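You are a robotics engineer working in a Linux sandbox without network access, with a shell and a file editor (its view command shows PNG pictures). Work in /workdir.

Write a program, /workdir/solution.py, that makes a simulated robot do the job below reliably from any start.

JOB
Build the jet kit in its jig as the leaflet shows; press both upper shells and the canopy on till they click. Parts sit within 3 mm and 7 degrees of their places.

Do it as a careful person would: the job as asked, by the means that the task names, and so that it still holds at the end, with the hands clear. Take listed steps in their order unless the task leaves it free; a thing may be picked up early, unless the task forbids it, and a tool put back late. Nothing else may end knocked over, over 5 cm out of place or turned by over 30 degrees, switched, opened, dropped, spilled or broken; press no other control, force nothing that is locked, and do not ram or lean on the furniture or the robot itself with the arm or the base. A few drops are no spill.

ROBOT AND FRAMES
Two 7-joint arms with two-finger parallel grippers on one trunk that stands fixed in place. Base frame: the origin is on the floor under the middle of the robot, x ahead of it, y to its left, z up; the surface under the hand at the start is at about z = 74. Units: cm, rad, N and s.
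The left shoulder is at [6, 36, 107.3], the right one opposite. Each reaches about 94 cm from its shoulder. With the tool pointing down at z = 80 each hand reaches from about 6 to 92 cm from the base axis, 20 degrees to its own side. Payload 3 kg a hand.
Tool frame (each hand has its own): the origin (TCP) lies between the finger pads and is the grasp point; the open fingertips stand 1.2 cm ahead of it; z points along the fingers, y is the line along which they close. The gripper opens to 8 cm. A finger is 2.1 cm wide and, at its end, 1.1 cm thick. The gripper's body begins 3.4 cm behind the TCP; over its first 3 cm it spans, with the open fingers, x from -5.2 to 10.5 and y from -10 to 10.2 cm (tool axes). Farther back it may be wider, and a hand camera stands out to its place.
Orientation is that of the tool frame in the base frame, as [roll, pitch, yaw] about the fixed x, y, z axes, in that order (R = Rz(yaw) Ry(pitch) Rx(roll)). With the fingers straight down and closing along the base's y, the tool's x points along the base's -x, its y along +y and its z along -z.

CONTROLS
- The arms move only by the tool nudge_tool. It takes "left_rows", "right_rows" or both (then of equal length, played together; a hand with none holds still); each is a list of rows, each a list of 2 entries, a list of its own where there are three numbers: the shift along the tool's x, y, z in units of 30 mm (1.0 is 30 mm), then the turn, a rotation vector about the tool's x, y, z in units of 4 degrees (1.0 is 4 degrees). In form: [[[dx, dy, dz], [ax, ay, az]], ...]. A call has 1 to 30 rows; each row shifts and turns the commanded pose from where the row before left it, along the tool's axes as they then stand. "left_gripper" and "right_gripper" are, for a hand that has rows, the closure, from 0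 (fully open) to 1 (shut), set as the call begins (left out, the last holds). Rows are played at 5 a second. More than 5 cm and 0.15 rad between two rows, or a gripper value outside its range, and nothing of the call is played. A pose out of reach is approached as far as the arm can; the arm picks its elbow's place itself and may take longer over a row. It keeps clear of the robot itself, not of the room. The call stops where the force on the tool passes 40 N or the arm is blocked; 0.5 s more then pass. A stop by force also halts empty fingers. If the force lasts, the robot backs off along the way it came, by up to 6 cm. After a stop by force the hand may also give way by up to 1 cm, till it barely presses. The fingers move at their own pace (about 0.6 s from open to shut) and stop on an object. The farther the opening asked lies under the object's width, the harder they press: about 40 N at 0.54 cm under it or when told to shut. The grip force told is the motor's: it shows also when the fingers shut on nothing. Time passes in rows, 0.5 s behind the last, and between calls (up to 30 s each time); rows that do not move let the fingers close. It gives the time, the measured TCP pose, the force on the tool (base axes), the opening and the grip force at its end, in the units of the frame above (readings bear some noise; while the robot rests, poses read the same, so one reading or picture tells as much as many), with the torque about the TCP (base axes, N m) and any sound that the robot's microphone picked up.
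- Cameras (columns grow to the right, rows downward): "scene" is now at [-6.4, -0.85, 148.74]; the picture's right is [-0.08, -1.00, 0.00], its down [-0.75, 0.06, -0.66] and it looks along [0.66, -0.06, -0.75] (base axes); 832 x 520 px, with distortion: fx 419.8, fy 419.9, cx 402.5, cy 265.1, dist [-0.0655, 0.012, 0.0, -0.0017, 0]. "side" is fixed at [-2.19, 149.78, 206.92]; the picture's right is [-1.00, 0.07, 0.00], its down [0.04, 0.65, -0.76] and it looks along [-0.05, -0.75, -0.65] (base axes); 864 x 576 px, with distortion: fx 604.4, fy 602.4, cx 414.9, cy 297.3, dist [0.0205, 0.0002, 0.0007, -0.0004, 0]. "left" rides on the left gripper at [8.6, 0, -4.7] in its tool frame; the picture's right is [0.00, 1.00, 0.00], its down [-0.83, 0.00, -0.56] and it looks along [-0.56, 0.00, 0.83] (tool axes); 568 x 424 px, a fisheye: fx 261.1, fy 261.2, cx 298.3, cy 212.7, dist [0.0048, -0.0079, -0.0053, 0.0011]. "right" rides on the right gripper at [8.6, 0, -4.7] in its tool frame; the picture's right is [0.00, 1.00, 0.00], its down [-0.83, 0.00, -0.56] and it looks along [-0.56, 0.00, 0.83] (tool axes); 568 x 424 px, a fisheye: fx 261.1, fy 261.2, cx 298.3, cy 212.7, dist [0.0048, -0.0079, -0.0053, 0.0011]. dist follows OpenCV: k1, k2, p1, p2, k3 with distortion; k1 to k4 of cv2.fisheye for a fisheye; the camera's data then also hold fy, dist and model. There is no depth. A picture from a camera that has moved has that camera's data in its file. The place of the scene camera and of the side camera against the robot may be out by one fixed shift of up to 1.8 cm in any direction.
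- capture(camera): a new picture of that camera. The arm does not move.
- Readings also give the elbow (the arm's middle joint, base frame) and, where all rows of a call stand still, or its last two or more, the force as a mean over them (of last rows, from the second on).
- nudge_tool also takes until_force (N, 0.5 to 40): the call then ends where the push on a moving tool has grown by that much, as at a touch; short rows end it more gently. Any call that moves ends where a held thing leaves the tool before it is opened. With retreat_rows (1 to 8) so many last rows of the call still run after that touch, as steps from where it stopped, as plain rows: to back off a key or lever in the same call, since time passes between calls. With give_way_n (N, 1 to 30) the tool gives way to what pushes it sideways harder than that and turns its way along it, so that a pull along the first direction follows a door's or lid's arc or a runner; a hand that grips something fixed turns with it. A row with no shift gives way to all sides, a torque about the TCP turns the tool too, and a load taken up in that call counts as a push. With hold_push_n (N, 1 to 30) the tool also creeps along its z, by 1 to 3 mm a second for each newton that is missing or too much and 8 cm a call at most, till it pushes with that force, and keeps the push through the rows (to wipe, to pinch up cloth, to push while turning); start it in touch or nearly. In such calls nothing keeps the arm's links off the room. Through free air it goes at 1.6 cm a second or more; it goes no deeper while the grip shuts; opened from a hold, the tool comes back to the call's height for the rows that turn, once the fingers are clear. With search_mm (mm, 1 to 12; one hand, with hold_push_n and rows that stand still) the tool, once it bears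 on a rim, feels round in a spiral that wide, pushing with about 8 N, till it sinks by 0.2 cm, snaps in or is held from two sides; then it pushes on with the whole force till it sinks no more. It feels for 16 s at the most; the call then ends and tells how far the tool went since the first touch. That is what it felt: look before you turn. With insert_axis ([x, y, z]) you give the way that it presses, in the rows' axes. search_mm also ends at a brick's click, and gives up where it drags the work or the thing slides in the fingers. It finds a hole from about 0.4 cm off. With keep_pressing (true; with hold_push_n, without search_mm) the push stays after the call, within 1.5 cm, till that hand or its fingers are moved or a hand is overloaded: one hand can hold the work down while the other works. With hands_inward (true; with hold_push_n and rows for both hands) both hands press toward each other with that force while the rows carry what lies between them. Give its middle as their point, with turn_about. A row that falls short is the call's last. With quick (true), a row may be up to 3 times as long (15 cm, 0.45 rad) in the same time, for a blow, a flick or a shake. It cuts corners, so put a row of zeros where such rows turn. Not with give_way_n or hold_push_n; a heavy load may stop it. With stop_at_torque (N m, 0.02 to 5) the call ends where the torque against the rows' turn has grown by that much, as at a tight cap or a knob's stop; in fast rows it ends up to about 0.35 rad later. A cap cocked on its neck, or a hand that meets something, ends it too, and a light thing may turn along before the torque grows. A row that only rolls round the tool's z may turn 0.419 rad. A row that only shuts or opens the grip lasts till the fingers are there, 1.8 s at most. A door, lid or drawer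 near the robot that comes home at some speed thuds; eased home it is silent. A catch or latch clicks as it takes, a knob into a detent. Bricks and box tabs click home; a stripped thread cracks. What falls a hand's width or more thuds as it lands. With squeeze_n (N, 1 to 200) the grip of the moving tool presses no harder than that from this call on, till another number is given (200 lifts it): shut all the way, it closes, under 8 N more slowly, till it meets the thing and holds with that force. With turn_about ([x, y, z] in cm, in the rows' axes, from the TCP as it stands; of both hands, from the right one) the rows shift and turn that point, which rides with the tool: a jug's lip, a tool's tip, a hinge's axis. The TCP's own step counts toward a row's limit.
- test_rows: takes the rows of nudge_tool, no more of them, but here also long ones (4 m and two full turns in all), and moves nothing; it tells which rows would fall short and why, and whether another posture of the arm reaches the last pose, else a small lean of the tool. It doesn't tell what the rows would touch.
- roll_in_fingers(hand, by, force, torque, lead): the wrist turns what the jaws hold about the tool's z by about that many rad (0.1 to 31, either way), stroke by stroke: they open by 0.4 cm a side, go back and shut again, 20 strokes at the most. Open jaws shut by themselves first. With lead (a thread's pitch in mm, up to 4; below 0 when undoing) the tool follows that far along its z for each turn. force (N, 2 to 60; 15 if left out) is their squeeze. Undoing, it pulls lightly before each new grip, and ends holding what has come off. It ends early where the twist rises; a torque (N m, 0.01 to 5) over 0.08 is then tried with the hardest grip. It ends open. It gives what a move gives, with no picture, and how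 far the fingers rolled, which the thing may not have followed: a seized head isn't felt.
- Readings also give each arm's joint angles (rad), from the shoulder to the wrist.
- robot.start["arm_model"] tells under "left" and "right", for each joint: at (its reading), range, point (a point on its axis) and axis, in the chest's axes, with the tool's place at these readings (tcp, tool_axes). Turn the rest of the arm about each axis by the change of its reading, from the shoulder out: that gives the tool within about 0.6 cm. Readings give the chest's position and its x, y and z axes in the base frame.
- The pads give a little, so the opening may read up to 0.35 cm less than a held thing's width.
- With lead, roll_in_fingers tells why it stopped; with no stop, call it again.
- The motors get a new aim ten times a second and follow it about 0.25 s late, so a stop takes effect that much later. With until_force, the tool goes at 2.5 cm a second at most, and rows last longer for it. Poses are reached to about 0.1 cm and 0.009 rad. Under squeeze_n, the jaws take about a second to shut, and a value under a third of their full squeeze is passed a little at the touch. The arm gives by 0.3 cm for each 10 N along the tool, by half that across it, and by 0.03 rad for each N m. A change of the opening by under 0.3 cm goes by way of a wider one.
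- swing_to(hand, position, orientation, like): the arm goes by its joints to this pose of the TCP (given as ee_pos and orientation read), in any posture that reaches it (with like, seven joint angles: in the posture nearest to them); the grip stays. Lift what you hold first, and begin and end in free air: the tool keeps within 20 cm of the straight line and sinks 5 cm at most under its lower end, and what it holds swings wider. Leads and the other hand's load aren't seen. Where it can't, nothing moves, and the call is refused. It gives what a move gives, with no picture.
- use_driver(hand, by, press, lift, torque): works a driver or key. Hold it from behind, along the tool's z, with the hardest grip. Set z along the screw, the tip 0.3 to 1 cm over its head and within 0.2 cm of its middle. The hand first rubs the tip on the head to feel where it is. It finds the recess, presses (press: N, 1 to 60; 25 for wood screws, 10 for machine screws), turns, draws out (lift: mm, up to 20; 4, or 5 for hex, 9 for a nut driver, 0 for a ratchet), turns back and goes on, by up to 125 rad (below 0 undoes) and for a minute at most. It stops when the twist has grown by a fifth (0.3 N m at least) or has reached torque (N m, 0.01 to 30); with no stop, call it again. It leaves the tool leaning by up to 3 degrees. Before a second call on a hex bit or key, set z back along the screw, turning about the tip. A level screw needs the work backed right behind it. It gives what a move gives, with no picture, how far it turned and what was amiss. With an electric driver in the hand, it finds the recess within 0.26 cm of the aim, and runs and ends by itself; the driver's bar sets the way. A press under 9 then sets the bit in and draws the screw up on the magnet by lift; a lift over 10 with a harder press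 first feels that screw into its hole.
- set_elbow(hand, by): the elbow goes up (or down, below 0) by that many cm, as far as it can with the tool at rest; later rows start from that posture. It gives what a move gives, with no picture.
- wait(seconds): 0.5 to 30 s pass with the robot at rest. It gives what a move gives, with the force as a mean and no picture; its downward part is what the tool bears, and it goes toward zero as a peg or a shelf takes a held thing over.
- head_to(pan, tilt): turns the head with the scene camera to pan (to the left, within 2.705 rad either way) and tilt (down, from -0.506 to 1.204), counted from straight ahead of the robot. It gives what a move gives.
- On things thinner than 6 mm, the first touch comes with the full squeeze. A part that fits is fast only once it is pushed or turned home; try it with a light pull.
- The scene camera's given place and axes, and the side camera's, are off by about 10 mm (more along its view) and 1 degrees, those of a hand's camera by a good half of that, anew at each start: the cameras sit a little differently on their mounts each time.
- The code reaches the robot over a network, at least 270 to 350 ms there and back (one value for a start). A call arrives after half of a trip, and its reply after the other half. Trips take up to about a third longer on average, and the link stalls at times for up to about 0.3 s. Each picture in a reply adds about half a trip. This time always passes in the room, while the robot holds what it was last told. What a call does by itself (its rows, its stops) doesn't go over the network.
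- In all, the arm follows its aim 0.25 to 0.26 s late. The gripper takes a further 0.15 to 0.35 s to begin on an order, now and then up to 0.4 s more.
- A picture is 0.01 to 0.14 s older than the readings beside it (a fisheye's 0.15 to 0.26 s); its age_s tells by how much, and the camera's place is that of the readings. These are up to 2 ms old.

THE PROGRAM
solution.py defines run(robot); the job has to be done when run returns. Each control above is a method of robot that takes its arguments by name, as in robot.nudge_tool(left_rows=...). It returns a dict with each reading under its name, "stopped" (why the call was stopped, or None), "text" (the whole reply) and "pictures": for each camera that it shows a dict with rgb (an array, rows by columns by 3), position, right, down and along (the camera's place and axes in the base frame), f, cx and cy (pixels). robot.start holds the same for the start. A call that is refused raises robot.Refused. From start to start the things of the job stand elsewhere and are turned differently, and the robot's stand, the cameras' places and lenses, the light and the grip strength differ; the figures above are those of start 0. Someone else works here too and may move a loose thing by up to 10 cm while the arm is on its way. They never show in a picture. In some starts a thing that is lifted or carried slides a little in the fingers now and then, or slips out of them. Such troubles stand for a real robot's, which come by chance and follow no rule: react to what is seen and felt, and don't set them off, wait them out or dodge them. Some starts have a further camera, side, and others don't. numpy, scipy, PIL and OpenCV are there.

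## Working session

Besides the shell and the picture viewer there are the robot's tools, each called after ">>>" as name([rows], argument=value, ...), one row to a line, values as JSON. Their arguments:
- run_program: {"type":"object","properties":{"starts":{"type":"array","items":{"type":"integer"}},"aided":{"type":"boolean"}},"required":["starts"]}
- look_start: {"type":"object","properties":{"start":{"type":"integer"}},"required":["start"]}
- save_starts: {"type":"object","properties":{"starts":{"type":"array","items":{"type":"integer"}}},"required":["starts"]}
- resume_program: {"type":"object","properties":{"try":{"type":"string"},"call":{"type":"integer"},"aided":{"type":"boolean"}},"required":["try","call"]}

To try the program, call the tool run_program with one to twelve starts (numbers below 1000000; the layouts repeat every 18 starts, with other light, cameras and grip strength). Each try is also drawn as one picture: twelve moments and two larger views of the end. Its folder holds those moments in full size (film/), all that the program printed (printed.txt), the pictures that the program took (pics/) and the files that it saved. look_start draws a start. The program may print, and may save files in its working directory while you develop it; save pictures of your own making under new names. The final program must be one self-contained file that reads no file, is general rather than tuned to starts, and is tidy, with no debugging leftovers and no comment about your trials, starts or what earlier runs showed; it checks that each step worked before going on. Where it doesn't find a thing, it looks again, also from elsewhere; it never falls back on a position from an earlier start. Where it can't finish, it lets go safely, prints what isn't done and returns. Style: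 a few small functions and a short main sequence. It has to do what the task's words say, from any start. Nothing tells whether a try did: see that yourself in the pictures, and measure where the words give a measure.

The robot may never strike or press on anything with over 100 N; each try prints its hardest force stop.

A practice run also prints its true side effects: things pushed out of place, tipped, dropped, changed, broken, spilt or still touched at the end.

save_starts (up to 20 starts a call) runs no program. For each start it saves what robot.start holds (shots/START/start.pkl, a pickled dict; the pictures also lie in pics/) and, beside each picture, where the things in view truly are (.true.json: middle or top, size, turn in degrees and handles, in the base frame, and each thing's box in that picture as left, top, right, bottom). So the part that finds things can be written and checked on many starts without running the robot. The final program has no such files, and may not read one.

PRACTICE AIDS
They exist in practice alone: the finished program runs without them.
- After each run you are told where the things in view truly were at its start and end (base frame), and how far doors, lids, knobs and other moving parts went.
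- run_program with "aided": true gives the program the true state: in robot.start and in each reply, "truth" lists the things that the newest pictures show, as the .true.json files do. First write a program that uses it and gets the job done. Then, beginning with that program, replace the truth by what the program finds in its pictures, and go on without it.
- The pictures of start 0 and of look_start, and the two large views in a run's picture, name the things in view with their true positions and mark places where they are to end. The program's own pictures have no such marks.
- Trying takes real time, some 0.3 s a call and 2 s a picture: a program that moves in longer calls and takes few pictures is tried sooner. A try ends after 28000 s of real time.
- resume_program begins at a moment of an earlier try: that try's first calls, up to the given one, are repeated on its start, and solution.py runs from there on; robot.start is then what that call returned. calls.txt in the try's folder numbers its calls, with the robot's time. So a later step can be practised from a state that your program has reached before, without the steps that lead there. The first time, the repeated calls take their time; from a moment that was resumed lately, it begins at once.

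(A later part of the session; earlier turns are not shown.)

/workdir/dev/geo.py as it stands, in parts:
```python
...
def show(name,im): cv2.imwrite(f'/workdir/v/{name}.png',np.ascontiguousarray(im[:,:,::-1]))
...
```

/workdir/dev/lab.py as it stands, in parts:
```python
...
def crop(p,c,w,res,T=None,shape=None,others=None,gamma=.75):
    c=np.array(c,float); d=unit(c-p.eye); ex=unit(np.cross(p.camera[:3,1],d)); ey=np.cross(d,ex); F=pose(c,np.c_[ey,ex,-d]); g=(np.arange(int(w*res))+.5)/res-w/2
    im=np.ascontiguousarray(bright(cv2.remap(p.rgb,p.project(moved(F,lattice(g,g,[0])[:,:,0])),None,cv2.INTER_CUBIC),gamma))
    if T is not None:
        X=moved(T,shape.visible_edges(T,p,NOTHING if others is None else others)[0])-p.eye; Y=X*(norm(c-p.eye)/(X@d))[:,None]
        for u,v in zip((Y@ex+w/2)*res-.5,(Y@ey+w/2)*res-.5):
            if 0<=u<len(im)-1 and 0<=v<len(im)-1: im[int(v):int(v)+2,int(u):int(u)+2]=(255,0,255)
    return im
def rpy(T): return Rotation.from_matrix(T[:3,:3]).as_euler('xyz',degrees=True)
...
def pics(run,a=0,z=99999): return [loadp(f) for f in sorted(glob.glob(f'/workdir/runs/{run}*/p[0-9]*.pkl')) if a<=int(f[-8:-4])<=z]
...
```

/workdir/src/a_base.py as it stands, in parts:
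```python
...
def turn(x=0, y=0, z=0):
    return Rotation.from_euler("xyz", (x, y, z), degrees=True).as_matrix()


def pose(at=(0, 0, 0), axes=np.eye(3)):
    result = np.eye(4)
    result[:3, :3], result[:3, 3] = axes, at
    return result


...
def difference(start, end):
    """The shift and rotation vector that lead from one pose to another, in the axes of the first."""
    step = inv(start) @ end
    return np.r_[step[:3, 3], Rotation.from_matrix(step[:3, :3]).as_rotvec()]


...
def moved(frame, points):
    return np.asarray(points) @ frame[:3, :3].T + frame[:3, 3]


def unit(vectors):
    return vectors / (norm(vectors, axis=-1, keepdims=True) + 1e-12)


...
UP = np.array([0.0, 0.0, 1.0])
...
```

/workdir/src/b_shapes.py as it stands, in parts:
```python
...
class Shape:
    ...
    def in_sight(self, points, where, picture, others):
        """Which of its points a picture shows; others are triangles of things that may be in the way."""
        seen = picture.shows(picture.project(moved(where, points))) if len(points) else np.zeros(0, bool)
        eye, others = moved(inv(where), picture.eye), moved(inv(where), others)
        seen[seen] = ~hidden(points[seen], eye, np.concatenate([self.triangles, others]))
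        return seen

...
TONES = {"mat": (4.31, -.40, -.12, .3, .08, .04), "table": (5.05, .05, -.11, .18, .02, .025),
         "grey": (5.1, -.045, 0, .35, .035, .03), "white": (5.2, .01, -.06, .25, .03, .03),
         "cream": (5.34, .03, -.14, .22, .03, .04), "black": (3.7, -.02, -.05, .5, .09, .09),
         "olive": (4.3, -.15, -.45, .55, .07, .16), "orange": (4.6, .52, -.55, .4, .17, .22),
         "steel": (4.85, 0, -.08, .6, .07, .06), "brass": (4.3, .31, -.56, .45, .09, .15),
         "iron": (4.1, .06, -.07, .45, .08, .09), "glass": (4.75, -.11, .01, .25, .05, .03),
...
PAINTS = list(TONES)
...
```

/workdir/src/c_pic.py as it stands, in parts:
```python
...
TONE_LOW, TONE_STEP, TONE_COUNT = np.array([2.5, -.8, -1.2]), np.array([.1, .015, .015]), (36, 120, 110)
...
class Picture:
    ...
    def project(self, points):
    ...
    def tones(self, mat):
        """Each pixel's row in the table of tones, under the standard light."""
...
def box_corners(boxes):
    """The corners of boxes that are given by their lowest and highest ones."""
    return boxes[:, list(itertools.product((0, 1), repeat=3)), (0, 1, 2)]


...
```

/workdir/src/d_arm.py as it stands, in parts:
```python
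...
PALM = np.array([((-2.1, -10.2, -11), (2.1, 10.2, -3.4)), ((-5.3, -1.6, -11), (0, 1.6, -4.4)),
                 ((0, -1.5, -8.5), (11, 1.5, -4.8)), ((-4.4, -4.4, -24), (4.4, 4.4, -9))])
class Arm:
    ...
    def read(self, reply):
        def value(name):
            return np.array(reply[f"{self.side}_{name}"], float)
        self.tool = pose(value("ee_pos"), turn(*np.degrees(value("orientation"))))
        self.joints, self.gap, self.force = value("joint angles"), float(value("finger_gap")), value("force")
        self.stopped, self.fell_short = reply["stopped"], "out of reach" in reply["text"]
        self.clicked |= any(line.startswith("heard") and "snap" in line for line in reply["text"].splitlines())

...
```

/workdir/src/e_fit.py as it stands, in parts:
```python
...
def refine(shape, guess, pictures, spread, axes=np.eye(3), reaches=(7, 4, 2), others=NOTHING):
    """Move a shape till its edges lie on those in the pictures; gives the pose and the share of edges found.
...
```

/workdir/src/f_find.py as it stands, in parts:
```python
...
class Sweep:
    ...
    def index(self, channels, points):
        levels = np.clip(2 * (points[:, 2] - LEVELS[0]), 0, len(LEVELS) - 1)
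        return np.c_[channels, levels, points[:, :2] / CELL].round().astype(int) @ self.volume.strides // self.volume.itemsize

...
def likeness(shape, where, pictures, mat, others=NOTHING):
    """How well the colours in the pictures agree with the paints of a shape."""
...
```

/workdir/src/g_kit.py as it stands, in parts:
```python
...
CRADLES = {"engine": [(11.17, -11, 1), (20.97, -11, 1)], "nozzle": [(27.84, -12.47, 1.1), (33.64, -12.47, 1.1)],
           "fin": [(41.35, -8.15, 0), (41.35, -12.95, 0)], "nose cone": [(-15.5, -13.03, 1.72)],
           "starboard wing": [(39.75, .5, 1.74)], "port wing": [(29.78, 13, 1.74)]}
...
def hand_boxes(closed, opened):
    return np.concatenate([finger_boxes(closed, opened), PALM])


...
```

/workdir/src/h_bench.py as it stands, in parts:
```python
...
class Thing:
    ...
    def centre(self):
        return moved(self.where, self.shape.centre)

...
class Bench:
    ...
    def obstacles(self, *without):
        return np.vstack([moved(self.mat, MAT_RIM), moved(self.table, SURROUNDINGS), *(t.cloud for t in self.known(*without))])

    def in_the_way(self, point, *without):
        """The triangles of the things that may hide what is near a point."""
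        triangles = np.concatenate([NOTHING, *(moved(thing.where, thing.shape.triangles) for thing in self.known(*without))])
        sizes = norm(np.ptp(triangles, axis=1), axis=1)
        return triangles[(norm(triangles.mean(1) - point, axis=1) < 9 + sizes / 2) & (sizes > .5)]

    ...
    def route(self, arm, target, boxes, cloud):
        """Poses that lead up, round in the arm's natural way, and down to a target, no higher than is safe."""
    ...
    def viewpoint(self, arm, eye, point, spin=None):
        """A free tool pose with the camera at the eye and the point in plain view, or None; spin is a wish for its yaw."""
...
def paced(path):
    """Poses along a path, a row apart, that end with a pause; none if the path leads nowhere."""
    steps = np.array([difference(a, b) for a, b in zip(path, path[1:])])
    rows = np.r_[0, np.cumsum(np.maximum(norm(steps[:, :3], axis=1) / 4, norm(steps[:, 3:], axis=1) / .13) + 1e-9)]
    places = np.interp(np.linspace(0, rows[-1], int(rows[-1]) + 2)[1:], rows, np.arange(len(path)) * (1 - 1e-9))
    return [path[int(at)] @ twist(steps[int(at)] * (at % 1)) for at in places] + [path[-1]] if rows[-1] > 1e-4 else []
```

```bash
cd /workdir; n=$(grep -m1 -- "--- 12" runs/027_start64/printed.txt | cut -d' ' -f1); ./lg 027_start64 $n 884 'misfit|^[0-9]+ (found)|located $|inhand $|gap|sits' 
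```

```text
532 => OK rear shell  cpu262 real1241
532 --- 12 fin
538 close fin q0.23
538   located TRUE[ 0.11 -0.02 -0.01] dyaw1 tilt0/0
538 plan left w0.4 tcp[1.  0.  3.8] lean0/0 c0.5 from[41.2 -8.2  0. ]
549   inhand TRUE[ 0.11 -0.03 -0.02] dyaw-0 tilt0/0
549 held fin 0.56 0.45 [-0.01 0.01 -0.00|0.6 -0.0 0.4]
552   inhand TRUE[ 0.05 -0.03 -0.  ] dyaw0 tilt0/0
552 track fin 65 q0.74 q0.00 
556 touch fin [0.03 0.05 0.88|0.2 -0.1 -0.2] False (0.6 0.3 0.6)
557 rub [-0.05 -0.04 0.78|0.2 -0.0 -0.3] False (-0.7 1.5 4.2)
558 touch fin [-0.07 -0.02 0.79|0.2 -0.0 -0.2] False (1.0 0.2 1.6)
559 rub [-0.04 0.05 0.73|0.2 -0.0 -0.2] False (-0.4 1.0 3.3)
560 touch fin [-0.06 0.05 0.75|0.1 -0.0 -0.2] False (-0.6 2.4 1.5)
561 rub [-0.06 0.05 0.73|0.2 0.1 -0.3] False (0.7 3.5 4.2)
562 touch fin [-0.06 0.03 0.74|0.2 -0.0 -0.3] False (-0.1 2.0 2.1)
563 rub [0.07 -0.02 0.74|0.2 0.1 -0.3] False (-0.4 3.5 4.0)
564 touch fin [0.04 -0.01 0.78|0.2 -0.0 -0.3] False (-0.6 1.5 2.0)
566   inhand TRUE[ 0.06 -0.06 -0.02] dyaw0 tilt1/0
566 track fin 65 q0.69 q0.00 
566 host [0.19 0.06 0.00|0.0 -0.0 -0.2]
572 touch fin [0.06 0.00 0.96|0.3 -0.3 -0.2] False (0.0 0.0 -0.1)
573 rub [-0.20 0.17 0.76|0.3 0.1 0.4] False (-0.5 4.7 5.2)
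574 touch fin [-0.18 0.14 0.77|0.3 0.2 0.4] False (-0.7 2.8 1.9)
575 HEARD ['heard: pop']
575 rub [0.11 0.01 0.71|0.3 -0.0 -0.0] False (-0.2 3.7 2.7)
576 touch fin [0.07 0.02 0.75|0.3 -0.2 -0.0] False (0.1 1.8 1.6)
577 rub [-0.06 0.08 0.07|0.4 -0.0 0.1] False (0.7 4.5 1.6)
578 touch fin [-0.08 0.03 0.07|0.3 -0.1 -0.0] False (-0.1 3.1 2.3)
586 => OK fin TRUE[-0.21 -0.    0.14] dyaw0 tilt1/0 cpu268 real1324
586 --- 13 fin
592 close fin q0.23
592   located TRUE[ 0.11 -0.01 -0.01] dyaw1 tilt0/0
592 plan left w0.4 tcp[1.  0.  3.8] lean0/0 c0.5 from[ 41.2 -13.    0. ]
606   inhand TRUE[0.08 0.01 0.01] dyaw-0 tilt0/0
606 held fin 0.52 0.42 [-0.02 0.01 -0.00|0.6 0.1 0.4]
609   inhand TRUE[ 0.03 -0.    0.03] dyaw1 tilt0/0
609 track fin 69 q0.71 q0.00 
612 touch fin [0.01 0.19 0.82|0.3 -0.1 0.3] False (0.3 0.7 0.4)
613 rub [-0.12 -0.07 0.50|0.2 0.3 0.3] False (-0.2 2.5 0.0)
614 touch fin [-0.11 -0.04 0.07|0.2 0.2 0.3] False (0.0 -0.1 0.6)
622 => OK fin TRUE[-0.18  0.15  0.14] dyaw0 tilt3/0 cpu274 real1373
622 --- 14 canopy
628 close canopy q0.64
628 plan left w3.1 tcp[ 0.3 -0.   1.8] lean0/0 c1.1 from[-41.4   1.1  -1. ]
638 held canopy 0.62 0.93 [0.02 0.00 0.03|-0.1 -0.1 -0.0]
641 track canopy 169 q0.86 q0.00 
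644 HEARD ['heard: snap']
644 touch canopy [0.00 0.03 -0.05|0.0 -0.3 0.1] True (0.4 1.1 -2.1)
645 press canopy [0.00 0.05 -0.05|0.0 -0.3 0.1] True (0.4 0.0 -0.2)
653 => OK canopy  cpu286 real1431
653 --- 15 nozzle
659 close nozzle q0.51
659   located TRUE[-0.08  0.04 -0.  ] dyaw132 tilt90/0
659 plan left w2.2 tcp[2.05 0.   1.13] lean30/30 c3.3 from[ 27.8 -12.5   1.1]
671   inhand TRUE[-0.04 -0.03  0.02] dyaw104 tilt90/0
671 held nozzle 0.69 0.67 [0.01 0.00 0.01|-0.0 -0.3 0.1]
674   inhand TRUE[-0.03 -0.08  0.03] dyaw-90 tilt90/0
674 track nozzle 78 q0.64 q0.64 [0.01 -0.00 -0.04|0.0 0.2 -0.1]
680 touch nozzle [-0.42 -0.01 0.07|0.1 -0.1 -0.2] False (0.8 -0.6 0.1)
688 => OK nozzle TRUE[ 0.02 -0.06 -0.17] dyaw93 tilt90/0 cpu308 real1519
688 --- 16 nozzle
694 close nozzle q0.43
694   located TRUE[-0.04  0.01 -0.  ] dyaw133 tilt90/0
694 plan left w2.2 tcp[2.05 0.   1.13] lean30/30 c7.6 from[ 33.6 -12.5   1.1]
705   inhand TRUE[-0.03 -0.05  0.02] dyaw3 tilt90/0
705 held nozzle 0.70 0.68 [0.02 -0.01 0.01|-0.0 -0.2 0.4]
708   inhand TRUE[-0.02 -0.02  0.03] dyaw95 tilt90/0
708 track nozzle 74 q0.70 q0.00 
711 touch nozzle [0.05 0.00 -0.02|-0.4 0.1 0.1] False (1.0 -0.4 -1.5)
719 => OK nozzle TRUE[-0.04  0.01 -0.17] dyaw-91 tilt90/0 cpu326 real1598
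719 --- 17 nose cone
727 close nose cone q0.56
727 plan right w3.4 tcp[-1.5   0.    0.95] lean0/0 c1.1 from[-15.6 -13.    1.7]
741 held nose cone 0.59 0.64 [-0.01 -0.05 0.02|-0.0 -0.2 -0.0]
744 track nose cone 80 q0.63 q0.63 [-0.01 0.00 -0.01|0.1 0.1 -0.0]
749 touch nose cone [-0.01 0.05 -0.02|-0.0 0.1 0.4] False (-0.2 -0.3 0.1)
757 => OK nose cone  cpu338 real1669
757 --- 18 starboard wing
763 close starboard wing q0.51
763   located TRUE[ 0.01 -0.04 -0.04] dyaw-0 tilt0/0
763 plan right w5.9 tcp[1.69 4.2  0.8 ] lean0/0 c1.5 from[39.8  0.5  1.7]
776   inhand TRUE[ 0.18 -0.09  0.02] dyaw-0 tilt0/0
776 held starboard wing 0.40 0.88 [-0.01 -0.09 0.06|-0.4 -0.1 0.1]
779   inhand TRUE[ 0.15 -0.12 -0.06] dyaw0 tilt1/0
779 track starboard wing 100 q0.65 q0.00 
786 touch starboard wing [-0.11 -0.04 -0.06|0.1 -0.1 0.1] False (0.3 1.1 0.7)
794 => OK starboard wing TRUE[-0.07  0.19 -0.46] dyaw0 tilt3/0 cpu349 real1739
794 --- 19 port wing
800 close port wing q0.56
800   located TRUE[ 0.    0.   -0.04] dyaw-0 tilt0/0
800 plan right w5.9 tcp[ 1.69 -4.2   0.55] lean0/0 c1.5 from[29.8 13.   1.7]
813   inhand TRUE[ 0.18 -0.03 -0.02] dyaw0 tilt0/0
813 held port wing 0.46 0.91 [-0.06 -0.03 -0.01|-0.4 -0.1 0.7]
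816   inhand TRUE[ 0.19 -0.11 -0.04] dyaw0 tilt1/0
816 track port wing 115 q0.79 q0.00 
820 touch port wing [-0.01 -3.53 -0.06|0.4 -0.1 -0.1] False (-1.4 0.2 -0.2)
821 rub [-0.05 -3.49 0.03|0.3 -0.1 0.0] False (-2.9 -0.2 0.5)
822 touch port wing [-0.05 -3.51 0.02|0.4 -0.1 -0.1] False (-2.0 0.4 0.2)
823 rub [-0.01 -3.49 0.10|0.3 -0.1 0.1] False (-4.1 0.1 -0.3)
824 touch port wing [-0.04 -3.48 0.09|0.3 -0.1 0.3] False (-0.6 -1.0 -0.1)
825 rub [0.03 -3.49 -0.01|0.3 0.4 -0.1] False (-3.4 -0.6 -0.4)
826 touch port wing [-0.01 -3.48 -0.05|0.2 0.3 0.2] False (-1.2 0.1 -0.5)
827 rub [-0.04 -3.42 0.12|0.2 0.3 0.3] False (-5.0 -0.4 -0.5)
828 touch port wing [-0.03 -3.43 0.08|0.1 0.2 0.1] False (-2.3 -0.1 0.3)
830   inhand TRUE[ 0.21 -0.02 -0.01] dyaw-1 tilt0/0
830 track port wing 115 q0.80 q0.00 
830 host [-0.01 0.11 -0.00|0.0 0.0 0.1]
836 touch port wing [0.00 -3.56 0.00|-0.1 0.1 0.0] False (-1.8 0.0 0.7)
837 rub [0.06 -3.52 0.01|-0.2 0.1 0.2] False (-4.8 -1.0 0.1)
838 touch port wing [0.08 -3.50 -0.01|-0.1 0.1 0.1] False (-0.5 -0.4 -0.7)
839 rub [-0.13 -3.52 0.05|-0.2 0.2 0.4] False (-3.6 0.2 0.1)
840 touch port wing [-0.13 -3.52 0.05|-0.2 0.2 0.6] False (-1.5 0.7 0.6)
841 rub [0.06 -3.08 -0.06|-0.2 0.2 -0.0] False (0.7 -0.7 -0.6)
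842 touch port wing [0.03 0.55 -0.07|-0.2 0.2 0.1] False (-0.8 0.1 -0.4)
850 => NOT port wing TRUE[-0.11 -0.58 -2.93] dyaw-3 tilt4/0 cpu362 real1844
856 close port wing q0.54
856   located TRUE[-0.01  0.06 -0.17] dyaw-0 tilt4/2
856 plan right w5.9 tcp[ 1.86 -4.15  0.8 ] lean2/0 c1.6 from[ 5.4 -5.   0.8]
864   inhand TRUE[ 0.08  0.06 -0.16] dyaw-1 tilt4/2
864 held port wing 0.51 0.87 [0.09 0.04 -0.04|-0.1 -1.1 -0.7]
867   inhand TRUE[ 0.04  0.07 -0.14] dyaw-1 tilt3/1
867 track port wing 132 q0.42 q0.78 [0.00 0.01 -0.09|-1.2 -0.4 -0.1]
870 touch port wing [-0.03 -3.71 0.02|0.1 -0.1 0.1] False (-0.1 -1.2 0.1)
871 rub [0.10 -3.19 -0.04|0.2 -0.2 0.2] False (-2.9 -0.1 0.1)
872 touch port wing [0.09 -3.16 0.05|0.1 -0.1 0.2] False (-0.9 -0.6 1.2)
873 rub [-0.09 -3.14 0.04|0.1 0.0 0.0] False (-3.2 1.5 1.4)
874 touch port wing [-0.10 -3.14 0.07|0.1 0.0 0.0] False (-0.8 0.3 1.0)
875 rub [-0.01 -3.22 -0.10|-0.0 -0.0 0.0] False (-3.0 0.1 0.4)
876 touch port wing [-0.02 -3.21 -0.06|0.1 0.0 0.0] False (-1.7 0.6 0.3)
877 rub [-0.01 -3.14 0.05|-0.0 -0.1 0.1] False (-4.7 0.7 3.6)
878 touch port wing [-0.02 -3.14 0.02|-0.0 -0.0 0.0] False (-2.6 0.6 2.8)
880   inhand TRUE[ 0.    0.29 -1.09] dyaw1 tilt25/0
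880 track port wing 132 q0.06 q0.19 [-0.41 0.84 1.10|7.9 6.8 1.5]
880 host [-0.01 0.00 0.00|0.0 -0.0 -0.0]
884 touch port wing [-0.01 0.47 0.13|0.1 0.0 0.0] False (-0.9 0.5 0.9)
```

```bash
cd /workdir && n=$(grep -m1 -- "--- 12" runs/027_start55/printed.txt | cut -d' ' -f1); ./lg 027_start55 $n 1020 'misfit|^[0-9]+ (found)|located $|inhand $|sits|held|track|rub' | cut -c1-110; grep -h "gap.*wing" runs/027_start64/printed.txt; grep -A8 "def wing_bodies" src/b_shapes.py;  grep -A8 "def fin_bodies" src/b_shapes.py; grep -A16 "def rear_shell_bodies" src/b_shapes.py
```

```text
615 => OK rear shell  cpu288 real1389
615 --- 12 fin
623 close fin q0.25
623   located TRUE[-0.01  0.07 -0.01] dyaw-1 tilt0/0
623 plan right w0.4 tcp[1.  0.  3.8] lean0/0 c0.5 from[41.2 -8.2  0. ]
633 gap fin -0.16 (0.5 0.0 1.1) [0.04 -0.04 -0.05|0.1 0.4 0.0]
634   inhand TRUE[ 0.02  0.1  -0.03] dyaw1 tilt0/0
637   inhand TRUE[ 0.02  0.06 -0.05] dyaw0 tilt0/0
641 touch fin [-0.02 0.08 0.80|0.1 -0.1 -0.1] False (-0.4 0.2 0.2)
643 touch fin [-0.00 -0.04 0.03|0.0 0.0 -0.2] False (-0.7 0.7 1.2)
651 => OK fin TRUE[-0.01  0.05  0.04] dyaw-0 tilt0/0 cpu295 real1440
651 --- 13 fin
657 close fin q0.22
657   located TRUE[ 0.01  0.07 -0.01] dyaw-0 tilt0/0
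657 plan right w0.4 tcp[1.  0.  3.8] lean0/0 c0.5 from[ 41.2 -13.   -0. ]
667 gap fin -0.18 (2.0 0.0 0.1) [0.02 0.00 -0.05|0.5 0.4 0.3]
668   inhand TRUE[ 0.03  0.02 -0.01] dyaw-0 tilt1/0
671   inhand TRUE[0.03 0.06 0.05] dyaw0 tilt0/0
677 touch fin [-0.05 0.04 0.71|-0.3 -0.1 -0.0] False (0.3 0.4 -0.6)
679 touch fin [-0.02 0.09 0.03|-0.0 -0.1 0.3] False (0.6 1.7 1.2)
687 => OK fin TRUE[-0.03  0.08  0.03] dyaw-0 tilt0/0 cpu301 real1488
687 --- 14 canopy
693 close canopy q0.69
693 plan right w3.1 tcp[ 0.3 -0.   1.8] lean0/0 c1.0 from[ -2.9 -11.9  -0. ]
701 gap canopy -0.21 (-0.2 -0.6 -0.3) [0.01 0.05 0.02|0.1 0.3 -0.3]
711 HEARD ['heard: snap, pop']
711 touch canopy [0.01 0.08 -0.05|0.4 0.1 -0.2] True (1.7 1.3 0.6)
712 press canopy [0.02 0.08 -0.07|0.3 0.0 -0.2] True (-0.1 0.1 0.0)
722 => OK canopy  cpu310 real1548
722 --- 15 nozzle
730 close nozzle q0.46
730   located TRUE[-0.01  0.05 -0.  ] dyaw150 tilt90/0
730 plan right w2.2 tcp[2.05 0.   1.13] lean30/30 c3.4 from[ 27.8 -12.4   1.1]
740 gap nozzle -0.14 (-0.4 -0.3 -0.1) [-0.07 0.02 0.06|-0.0 0.1 -0.2]
741   inhand TRUE[-0.09  0.07 -0.02] dyaw91 tilt90/0
744   inhand TRUE[-0.16 -0.    0.01] dyaw99 tilt90/0
747 touch nozzle [-0.12 0.10 0.00|0.1 0.0 -0.2] False (-1.2 -2.4 -1.1)
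755 => OK nozzle TRUE[-0.03  0.08 -0.17] dyaw96 tilt90/0 cpu335 real1637
755 --- 16 nozzle
761 close nozzle q0.49
761   located TRUE[-0.01  0.04 -0.  ] dyaw90 tilt90/0
761 plan right w2.2 tcp[2.05 0.   1.13] lean30/30 c7.5 from[ 33.6 -12.5   1.1]
773 gap nozzle -0.14 (-0.1 -0.6 -0.3) [-0.01 -0.01 0.04|0.1 0.1 -0.1]
774   inhand TRUE[-0.11 -0.02 -0.01] dyaw-97 tilt90/0
777   inhand TRUE[-0.14 -0.02  0.04] dyaw-93 tilt90/0
783 touch nozzle [-0.04 0.01 -0.04|-0.1 -0.2 0.2] False (0.1 -0.5 -1.0)
791 => OK nozzle TRUE[ 0.04  0.01 -0.16] dyaw-90 tilt90/0 cpu359 real1727
791 --- 17 nose cone
799 close nose cone q0.50
799 plan left w3.4 tcp[-1.5   0.    0.95] lean0/0 c1.1 from[-15.6 -12.9   1.7]
806 gap nose cone -0.16 (0.5 0.3 0.3) [0.01 0.00 -0.03|0.0 -0.2 0.1]
816 touch nose cone [0.08 -0.05 -0.06|0.0 -0.1 -0.3] False (-0.1 0.7 -0.8)
824 => OK nose cone  cpu370 real1785
824 --- 18 starboard wing
832 close starboard wing q0.53
832   located TRUE[-0.06  0.11 -0.04] dyaw0 tilt0/0
832 plan right w5.6 tcp[1.96 4.9  0.97] lean18/18 c3.4 from[39.7  0.5  1.7]
843 gap starboard wing 0.15 (-0.9 -0.1 2.9) [0.00 -0.03 -0.10|0.2 -0.0 0.0]
844   inhand TRUE[ 0.05  0.23 -0.03] dyaw0 tilt0/0
847   inhand TRUE[ 0.01  0.14 -0.02] dyaw0 tilt0/0
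853 touch starboard wing [0.01 3.81 -0.11|0.2 -0.1 0.2] False (0.7 0.0 1.0)
855 touch starboard wing [0.03 3.77 0.10|0.0 -0.2 -0.2] False (1.9 0.2 -0.6)
857 touch starboard wing [0.03 3.71 -0.00|-0.1 -0.1 -0.1] False (0.3 0.1 -0.5)
859 HEARD ['heard: pop']
859 touch starboard wing [-0.19 -0.18 -0.13|0.1 0.1 -0.3] False (0.0 1.3 -0.1)
860 HEARD ['heard: snap']
867 => OK starboard wing TRUE[-0.02  0.17 -0.24] dyaw-0 tilt2/0 cpu380 real1871
867 --- 19 port wing
873 close port wing q0.51
873   located TRUE[-0.06  0.06 -0.04] dyaw-0 tilt0/0
873 plan right w5.9 tcp[ 1.86 -4.15  0.55] lean0/0 c1.3 from[29.7 13.3  1.7]
884 gap port wing 0.06 (-3.5 -0.3 -0.1) [-0.02 0.00 0.02|0.4 0.0 0.5]
885   inhand TRUE[ 0.07  0.17 -0.06] dyaw-1 tilt1/0
888   inhand TRUE[ 0.07  0.08 -0.05] dyaw-1 tilt0/0
894 touch port wing [-0.02 -0.79 -0.01|0.1 0.2 0.2] False (0.7 1.4 -0.1)
896 touch port wing [-0.03 0.05 0.06|0.1 -0.1 -0.0] False (-0.3 2.7 0.3)
904 => OK port wing TRUE[-0.11  0.22 -0.13] dyaw-0 tilt1/0 cpu389 real1942
The fin needs a closer look.
The starboard wing needs a closer look.
918 --- 13 fin
924 close fin q0.24
924   located TRUE[-0.06  0.01 -0.04] dyaw1 tilt5/6
924 --- 18 starboard wing
930 close starboard wing q0.52
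930   located TRUE[-0.02 -0.02 -0.18] dyaw-0 tilt1/2
930 plan left w5.9 tcp[1.67 4.13 0.7 ] lean4/6 c1.7 from[5.3 4.5 3.8]
940 gap starboard wing 0.15 (-0.3 -0.7 -0.6) [0.03 0.03 0.05|-0.3 0.2 0.1]
941   inhand TRUE[ 0.12 -0.03 -0.22] dyaw-0 tilt1/2
944   inhand TRUE[ 0.01 -0.09 -0.38] dyaw1 tilt4/0
949 touch starboard wing [-0.11 4.06 -0.03|0.1 0.0 -0.2] False (-1.1 0.4 2.1)
951 touch starboard wing [0.02 2.99 -0.07|0.6 -0.0 -0.1] False (-1.2 1.2 0.8)
953 touch starboard wing [-0.04 1.83 -0.01|0.6 -0.0 -0.1] False (-0.5 -0.5 2.3)
954 HEARD ['heard: pop']
955 touch starboard wing [0.03 -0.47 -0.19|0.7 0.1 -0.2] False (0.8 0.4 0.3)
963 => NOT starboard wing TRUE[0.07 0.33 0.26] dyaw2 tilt2/0 cpu415 real2102
969 close starboard wing q0.49
969   located TRUE[-0.05 -0.01 -0.18] dyaw0 tilt2/2
969 plan left w5.6 tcp[2.16 5.02 0.81] lean5/6 c1.7 from[5.7 4.5 4.1]
976 gap starboard wing 0.05 (-0.4 0.2 -0.4) [0.02 -0.04 -0.00|-0.0 0.0 -0.1]
977   inhand TRUE[ 0.04 -0.05 -0.2 ] dyaw-1 tilt2/1
980   inhand TRUE[ 0.09 -0.14  0.05] dyaw-1 tilt8/0
981 SHORT  of reach, approached as far as the arm can: row 2 (row 2: the arm is stretched; short by 0.4 cm and
982 SHORT  of reach, approached as far as the arm can: row 1 (row 1: the arm is stretched; short by 0.5 cm and
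983 SHORT  of reach, approached as far as the arm can: row 1 (row 1: the arm is stretched; short by 0.4 cm and
984 SHORT of reach, approached as far as the arm can: row 1 (row 1: the arm is stretched; short by 0.4 cm and 
985 SHORT of reach, approached as far as the arm can: row 1 (row 1: the arm is stretched; short by 0.4 cm and 
The starboard wing needs another try: the left hand cannot get to its place.
Letting go here: the starboard wing found nothing to stand on.
998 close starboard wing q0.19
1007 wide starboard wing q0.59
1013 close starboard wing q0.53
1013   located TRUE[-0.03  0.04 -0.14] dyaw-0 tilt3/3
1013 plan left w5.9 tcp[1.64 3.98 1.08] lean10/12 c3.0 from[6.  9.3 0.8]
775 gap starboard wing 0.16 (0.9 0.5 0.0) [0.01 -0.00 -0.02|0.0 -0.0 -0.2]
812 gap port wing 0.16 (0.4 1.4 0.1) [0.01 0.01 0.00|-0.1 -0.1 0.2]
863 gap port wing 0.08 (0.0 -0.5 -1.2) [0.03 -0.02 -0.01|-0.0 -0.1 -0.3]
910 gap port wing 0.06 (0.3 0.6 -0.3) [0.03 0.01 -0.02|-0.1 0.0 -0.2]
def wing_bodies():
    stations = ((0, -3.5, 3.93, .42), (10.41, 2.1, 5.74, .19), (11.41, 2.64, 5.91, .17))
    return [loft([[(x, y, z) for x, z in aerofoil(lead, trail, t)] for y, lead, trail, t in stations], ["grey", "orange"])]


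def engine_bodies():
    profile = [(-3.32, .82), (-3.07, 1), (-1.2, 1), (-1.15, .9), (-.45, .9), (.2, 1), (3.04, 1), (3.32, .85)]
    return [turned(profile, ["steel"] * 3 + ["brass"] * 4)]

def fin_bodies():
    blade = [[(x, y, z) for x, y in aerofoil(lead, trail, t)] for lead, trail, t, z in ((-2.59, 2.63, .2, .93), (1.55, 3.82, .12, 5.82))]
    return [loft(blade, "orange"), block(0, 0, 3.1, .34, 0, .93, "orange"),
            plate([(-.53, 2.23), (1.49, 2.23), (1.75, 2.97), (.05, 2.97)], .21, "white")]


def wing_bodies():
    stations = ((0, -3.5, 3.93, .42), (10.41, 2.1, 5.74, .19), (11.41, 2.64, 5.91, .17))
    return [loft([[(x, y, z) for x, z in aerofoil(lead, trail, t)] for y, lead, trail, t in stations], ["grey", "orange"])]
def rear_shell_bodies():
    def half_width(x):
        return np.interp(x, (14.6, 18.15), (4.29, 3.85))

    def roof(x, height):
        inner = half_width(x) - 1
        rise = np.degrees(np.arcsin((1.5 / height) ** (1 / .37)))
        return arch(x, half_width(x), height, .37, 0, (rise, 180 - rise), 11) + [
            (x, -inner, 1.5), (x, -inner, 2.4), (x, inner, 2.4), (x, inner, 1.5)]

    skirts = [loft([[(x, half_width(x) - d, z) for d, z in ((0, low), (.05, 1.5), (1, 1.5), (1, low))] for x in ends], "grey")
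              for *ends, low in ((0, 3.87, 0), (3.87, 6.15, 1.3), (6.15, 14.8, 0), (14.8, 18.15, .9))]
    spine = [arch(x, w, h, .54, 2.6, count=11)
             for x, w, h in ((0, 1.2, 1.54), (3, 1.2, 1.52), (6, 1.15, 1.3), (9.5, 1, 1.05), (13.6, .55, .36))]
    return [loft([roof(0, 2.8), roof(14.6, 2.77), roof(18.15, 2.65)], "grey"), loft(spine, "grey"),
            *both_sides(*skirts, pocket(15.28, 2.62, (3.72, .85), (3.35, .47), 2.4, 3.61, "grey", 2.8))]
```

```bash
cd /workdir && cat > /tmp/a5.py <<'E'
exec(open('/workdir/dev/lab.py').read())
for run,a,z in (('027_start54',544,554),('027_start57',724,734)):
  for p in pics(run,a,z):
    b=p.bench; print(p.n,p.arm.side,moved(inv(b.mat),p.tool[:3,3]).round(1),rpy(inv(b.mat)@p.tool).round(0),p.arm.joints.round(2))
P=pics('027_start54',544,544); p=P[0]; b=p.bench
fin=next(t for t in b.parts if t.kind=='fin'); centre=np.r_[fin.centre[:2],75]; arm=p.arm
inward = unit((arm.shoulder - centre) * (1, 1, 0))
T=b.viewpoint(arm,centre+21*(turn(z=115)@inward*.6+UP),centre); print(moved(inv(b.mat),T[:3,3]),rpy(inv(b.mat)@T))
arc=b.route(arm,T,hand_boxes(0,8),b.obstacles()); path=paced([arm.aim, arc[0]]) + paced(arc)
for i,F in enumerate(path[:12]): print(i+1,moved(inv(b.mat),F[:3,3]).round(1),rpy(inv(b.mat)@F).round(0),moved(inv(b.mat)@F,box_corners(PALM).reshape(-1,3)).max(0))
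E
OMP_NUM_THREADS=1 python3 /tmp/a5.py
```

```text
544 right [43.7  0.1 10. ] [-180.    0. -150.] [ 0.08  0.49 -0.21  2.03  0.15  0.64  0.82]
547 right [ 48.3 -16.5  16.4] [-180.   -0. -150.] [-0.06 -0.03 -0.22  2.57 -0.01  0.6   0.78]
549 right [39.2  2.7 16. ] [-180.    0. -150.] [ 0.05  0.42 -0.11  1.93  0.06  0.79  0.96]
551 right [47.9 -4.7 15.9] [-180.  -18. -150.] [-0.19  0.37 -0.09  1.98  0.29  1.04  0.59]
554 right [28.3 -3.8 16.2] [-180.   -0. -105.] [ 0.08  0.26  0.06  2.17 -0.02  0.72  0.42]
724 right [43.3 -0.7  9.5] [-180.    0. -150.] [ 0.05  0.14 -0.1   2.6   0.04  0.4   0.97]
727 right [37.3  3.5 15.8] [ 180.    0. -135.] [ 0.06  0.08  0.01  2.46 -0.    0.61  0.86]
729 right [45.8 -2.7 15.5] [-180.  -18. -120.] [-0.08  0.05 -0.08  2.44  0.14  0.95  0.27]
732 right [24.8 -6.9 13.8] [-180.  -18.  -75.] [0.19 0.07 0.2  2.47 0.03 0.91 0.11]
734 right [44.1  8.4 12.1] [ 180.  -34. -105.] [-0.07  0.56 -0.03  1.78  0.11  1.4   0.11]
[58.63 -5.34 12.22] [180. -34. 165.]
1 [45.7 -0.7 10.1] [ 180.   -4. -156.] [53.08  9.7  34.38]
2 [47.8 -1.4 10.4] [ 179.   -8. -162.] [56.44  9.23 34.83]
3 [49.7 -2.2 10.7] [ 179.  -12. -167.] [59.69  8.54 35.15]
4 [51.5 -2.9 11. ] [ 179.  -16. -173.] [62.82  7.67 35.35]
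5 [53.3 -3.6 11.3] [ 179.  -20. -179.] [65.82  6.66 35.39]
6 [55.  -4.2 11.6] [179. -25. 176.] [69.36  5.98 35.29]
7 [56.8 -4.8 11.9] [180. -29. 170.] [72.9   5.28 35.02]
8 [58.6 -5.3 12.2] [180. -34. 165.] [76.26  4.47 34.58]
9 [58.6 -5.3 12.2] [-180.  -34.  165.] [76.26  4.47 34.58]
```

View /workdir/start0/pics/000_scene.png

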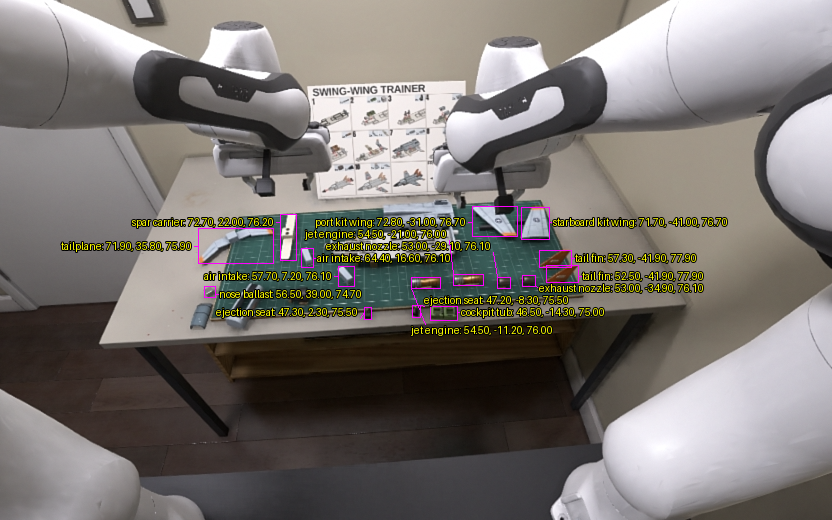

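```bash
cd /workdir && cat > /tmp/a6.py <<'E'
exec(open('/workdir/dev/lab.py').read())
ims=[]
for run,a,z in (('027_start54',540,544),('027_start61',523,527),('027_start60',602,606)):
  P=pics(run,a,z); b=P[-1].bench
  T=b.mat@pose(CRADLES['fin'][0]); fin=min((t for t in b.parts if t.kind=='fin'),key=lambda t:norm(t.where-T)); oth=b.in_the_way(fin.centre,fin)
  W,s=refine(fin.shape,T,P,(.5,.5,.4,8,8,8),others=oth); print(run,len(P),s,likeness(fin.shape,W,P,b.mat,oth),difference(T,W))
  for p in P:
    ims.append(crop(p,fin.centre,9,32,W,fin.shape,oth,gamma=.8))
    S=fin.shape; i=np.flatnonzero(S.in_sight(S.skin,W,p,oth)&(S.paints==PAINTS.index('orange'))); c,r=p.project(moved(W,S.skin[i])).round().astype(int).T
    tone=np.array(np.unravel_index(p.tones(b.mat)[r,c],TONE_COUNT)).T*TONE_STEP+TONE_LOW; print('   ',np.percentile(tone,[20,50,80],axis=0).T.round(2).tolist())
  ims.append(crop(P[1],fin.centre,9,32,gamma=.8))
show('a',np.vstack([np.hstack(ims[i:i+4]) for i in range(0,len(ims),4)]))
print(TONES)
E
OMP_NUM_THREADS=1 python3 /tmp/a6.py
```

```text
027_start54 3 0.4843714856513167 0.3326283995695953 [ 0.09  0.02 -0.06  0.   -0.03 -0.  ]
    [[4.0, 4.2, 4.3], [0.43, 0.53, 0.56], [-0.6, -0.52, -0.42]]
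    [[3.4, 3.6, 3.6], [0.65, 0.7, 0.73], [-1.02, -0.98, -0.82]]
    [[4.1, 4.2, 4.3], [0.5, 0.6, 0.64], [-0.78, -0.68, -0.51]]
027_start61 3 0.4966357296234237 0.37145602114552384 [ 0.08  0.02 -0.08 -0.01 -0.03 -0.  ]
    [[4.3, 4.5, 4.5], [0.44, 0.54, 0.58], [-0.58, -0.54, -0.45]]
    [[3.8, 4.0, 4.1], [0.67, 0.71, 0.74], [-1.1, -1.03, -0.9]]
    [[4.1, 4.2, 4.3], [0.53, 0.6, 0.62], [-0.81, -0.7, -0.58]]
027_start60 3 0.620478369770206 0.38440720853611354 [-0.1  -0.06 -0.02  0.01 -0.01  0.02]
    [[4.1, 4.3, 4.4], [0.55, 0.61, 0.64], [-0.78, -0.7, -0.59]]
    [[3.7, 3.9, 4.0], [0.7, 0.74, 0.76], [-1.1, -1.02, -0.93]]
    [[4.1, 4.3, 4.5], [0.46, 0.58, 0.62], [-0.75, -0.62, -0.5]]
{'mat': (4.31, -0.4, -0.12, 0.3, 0.08, 0.04), 'table': (5.05, 0.05, -0.11, 0.18, 0.02, 0.025), 'grey': (5.1, -0.045, 0, 0.35, 0.035, 0.03), 'white': (5.2, 0.01, -0.06, 0.25, 0.03, 0.03), 'cream': (5.34, 0.03, -0.14, 0.22, 0.03, 0.04), 'black': (3.7, -0.02, -0.05, 0.5, 0.09, 0.09), 'olive': (4.3, -0.15, -0.45, 0.55, 0.07, 0.16), 'orange': (4.6, 0.52, -0.55, 0.4, 0.17, 0.22), 'steel': (4.85, 0, -0.08, 0.6, 0.07, 0.06), 'brass': (4.3, 0.31, -0.56, 0.45, 0.09, 0.15), 'iron': (4.1, 0.06, -0.07, 0.45, 0.08, 0.09), 'glass': (4.75, -0.11, 0.01, 0.25, 0.05, 0.03), 'wood': (4.7, 0.2, -0.4, 0.4, 0.08, 0.12), 'khaki': (4.19, -0.03, -0.27, 0.42, 0.05, 0.09), 'yellow': (4.83, 0.12, -0.54, 0.3, 0.07, 0.15)}
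```

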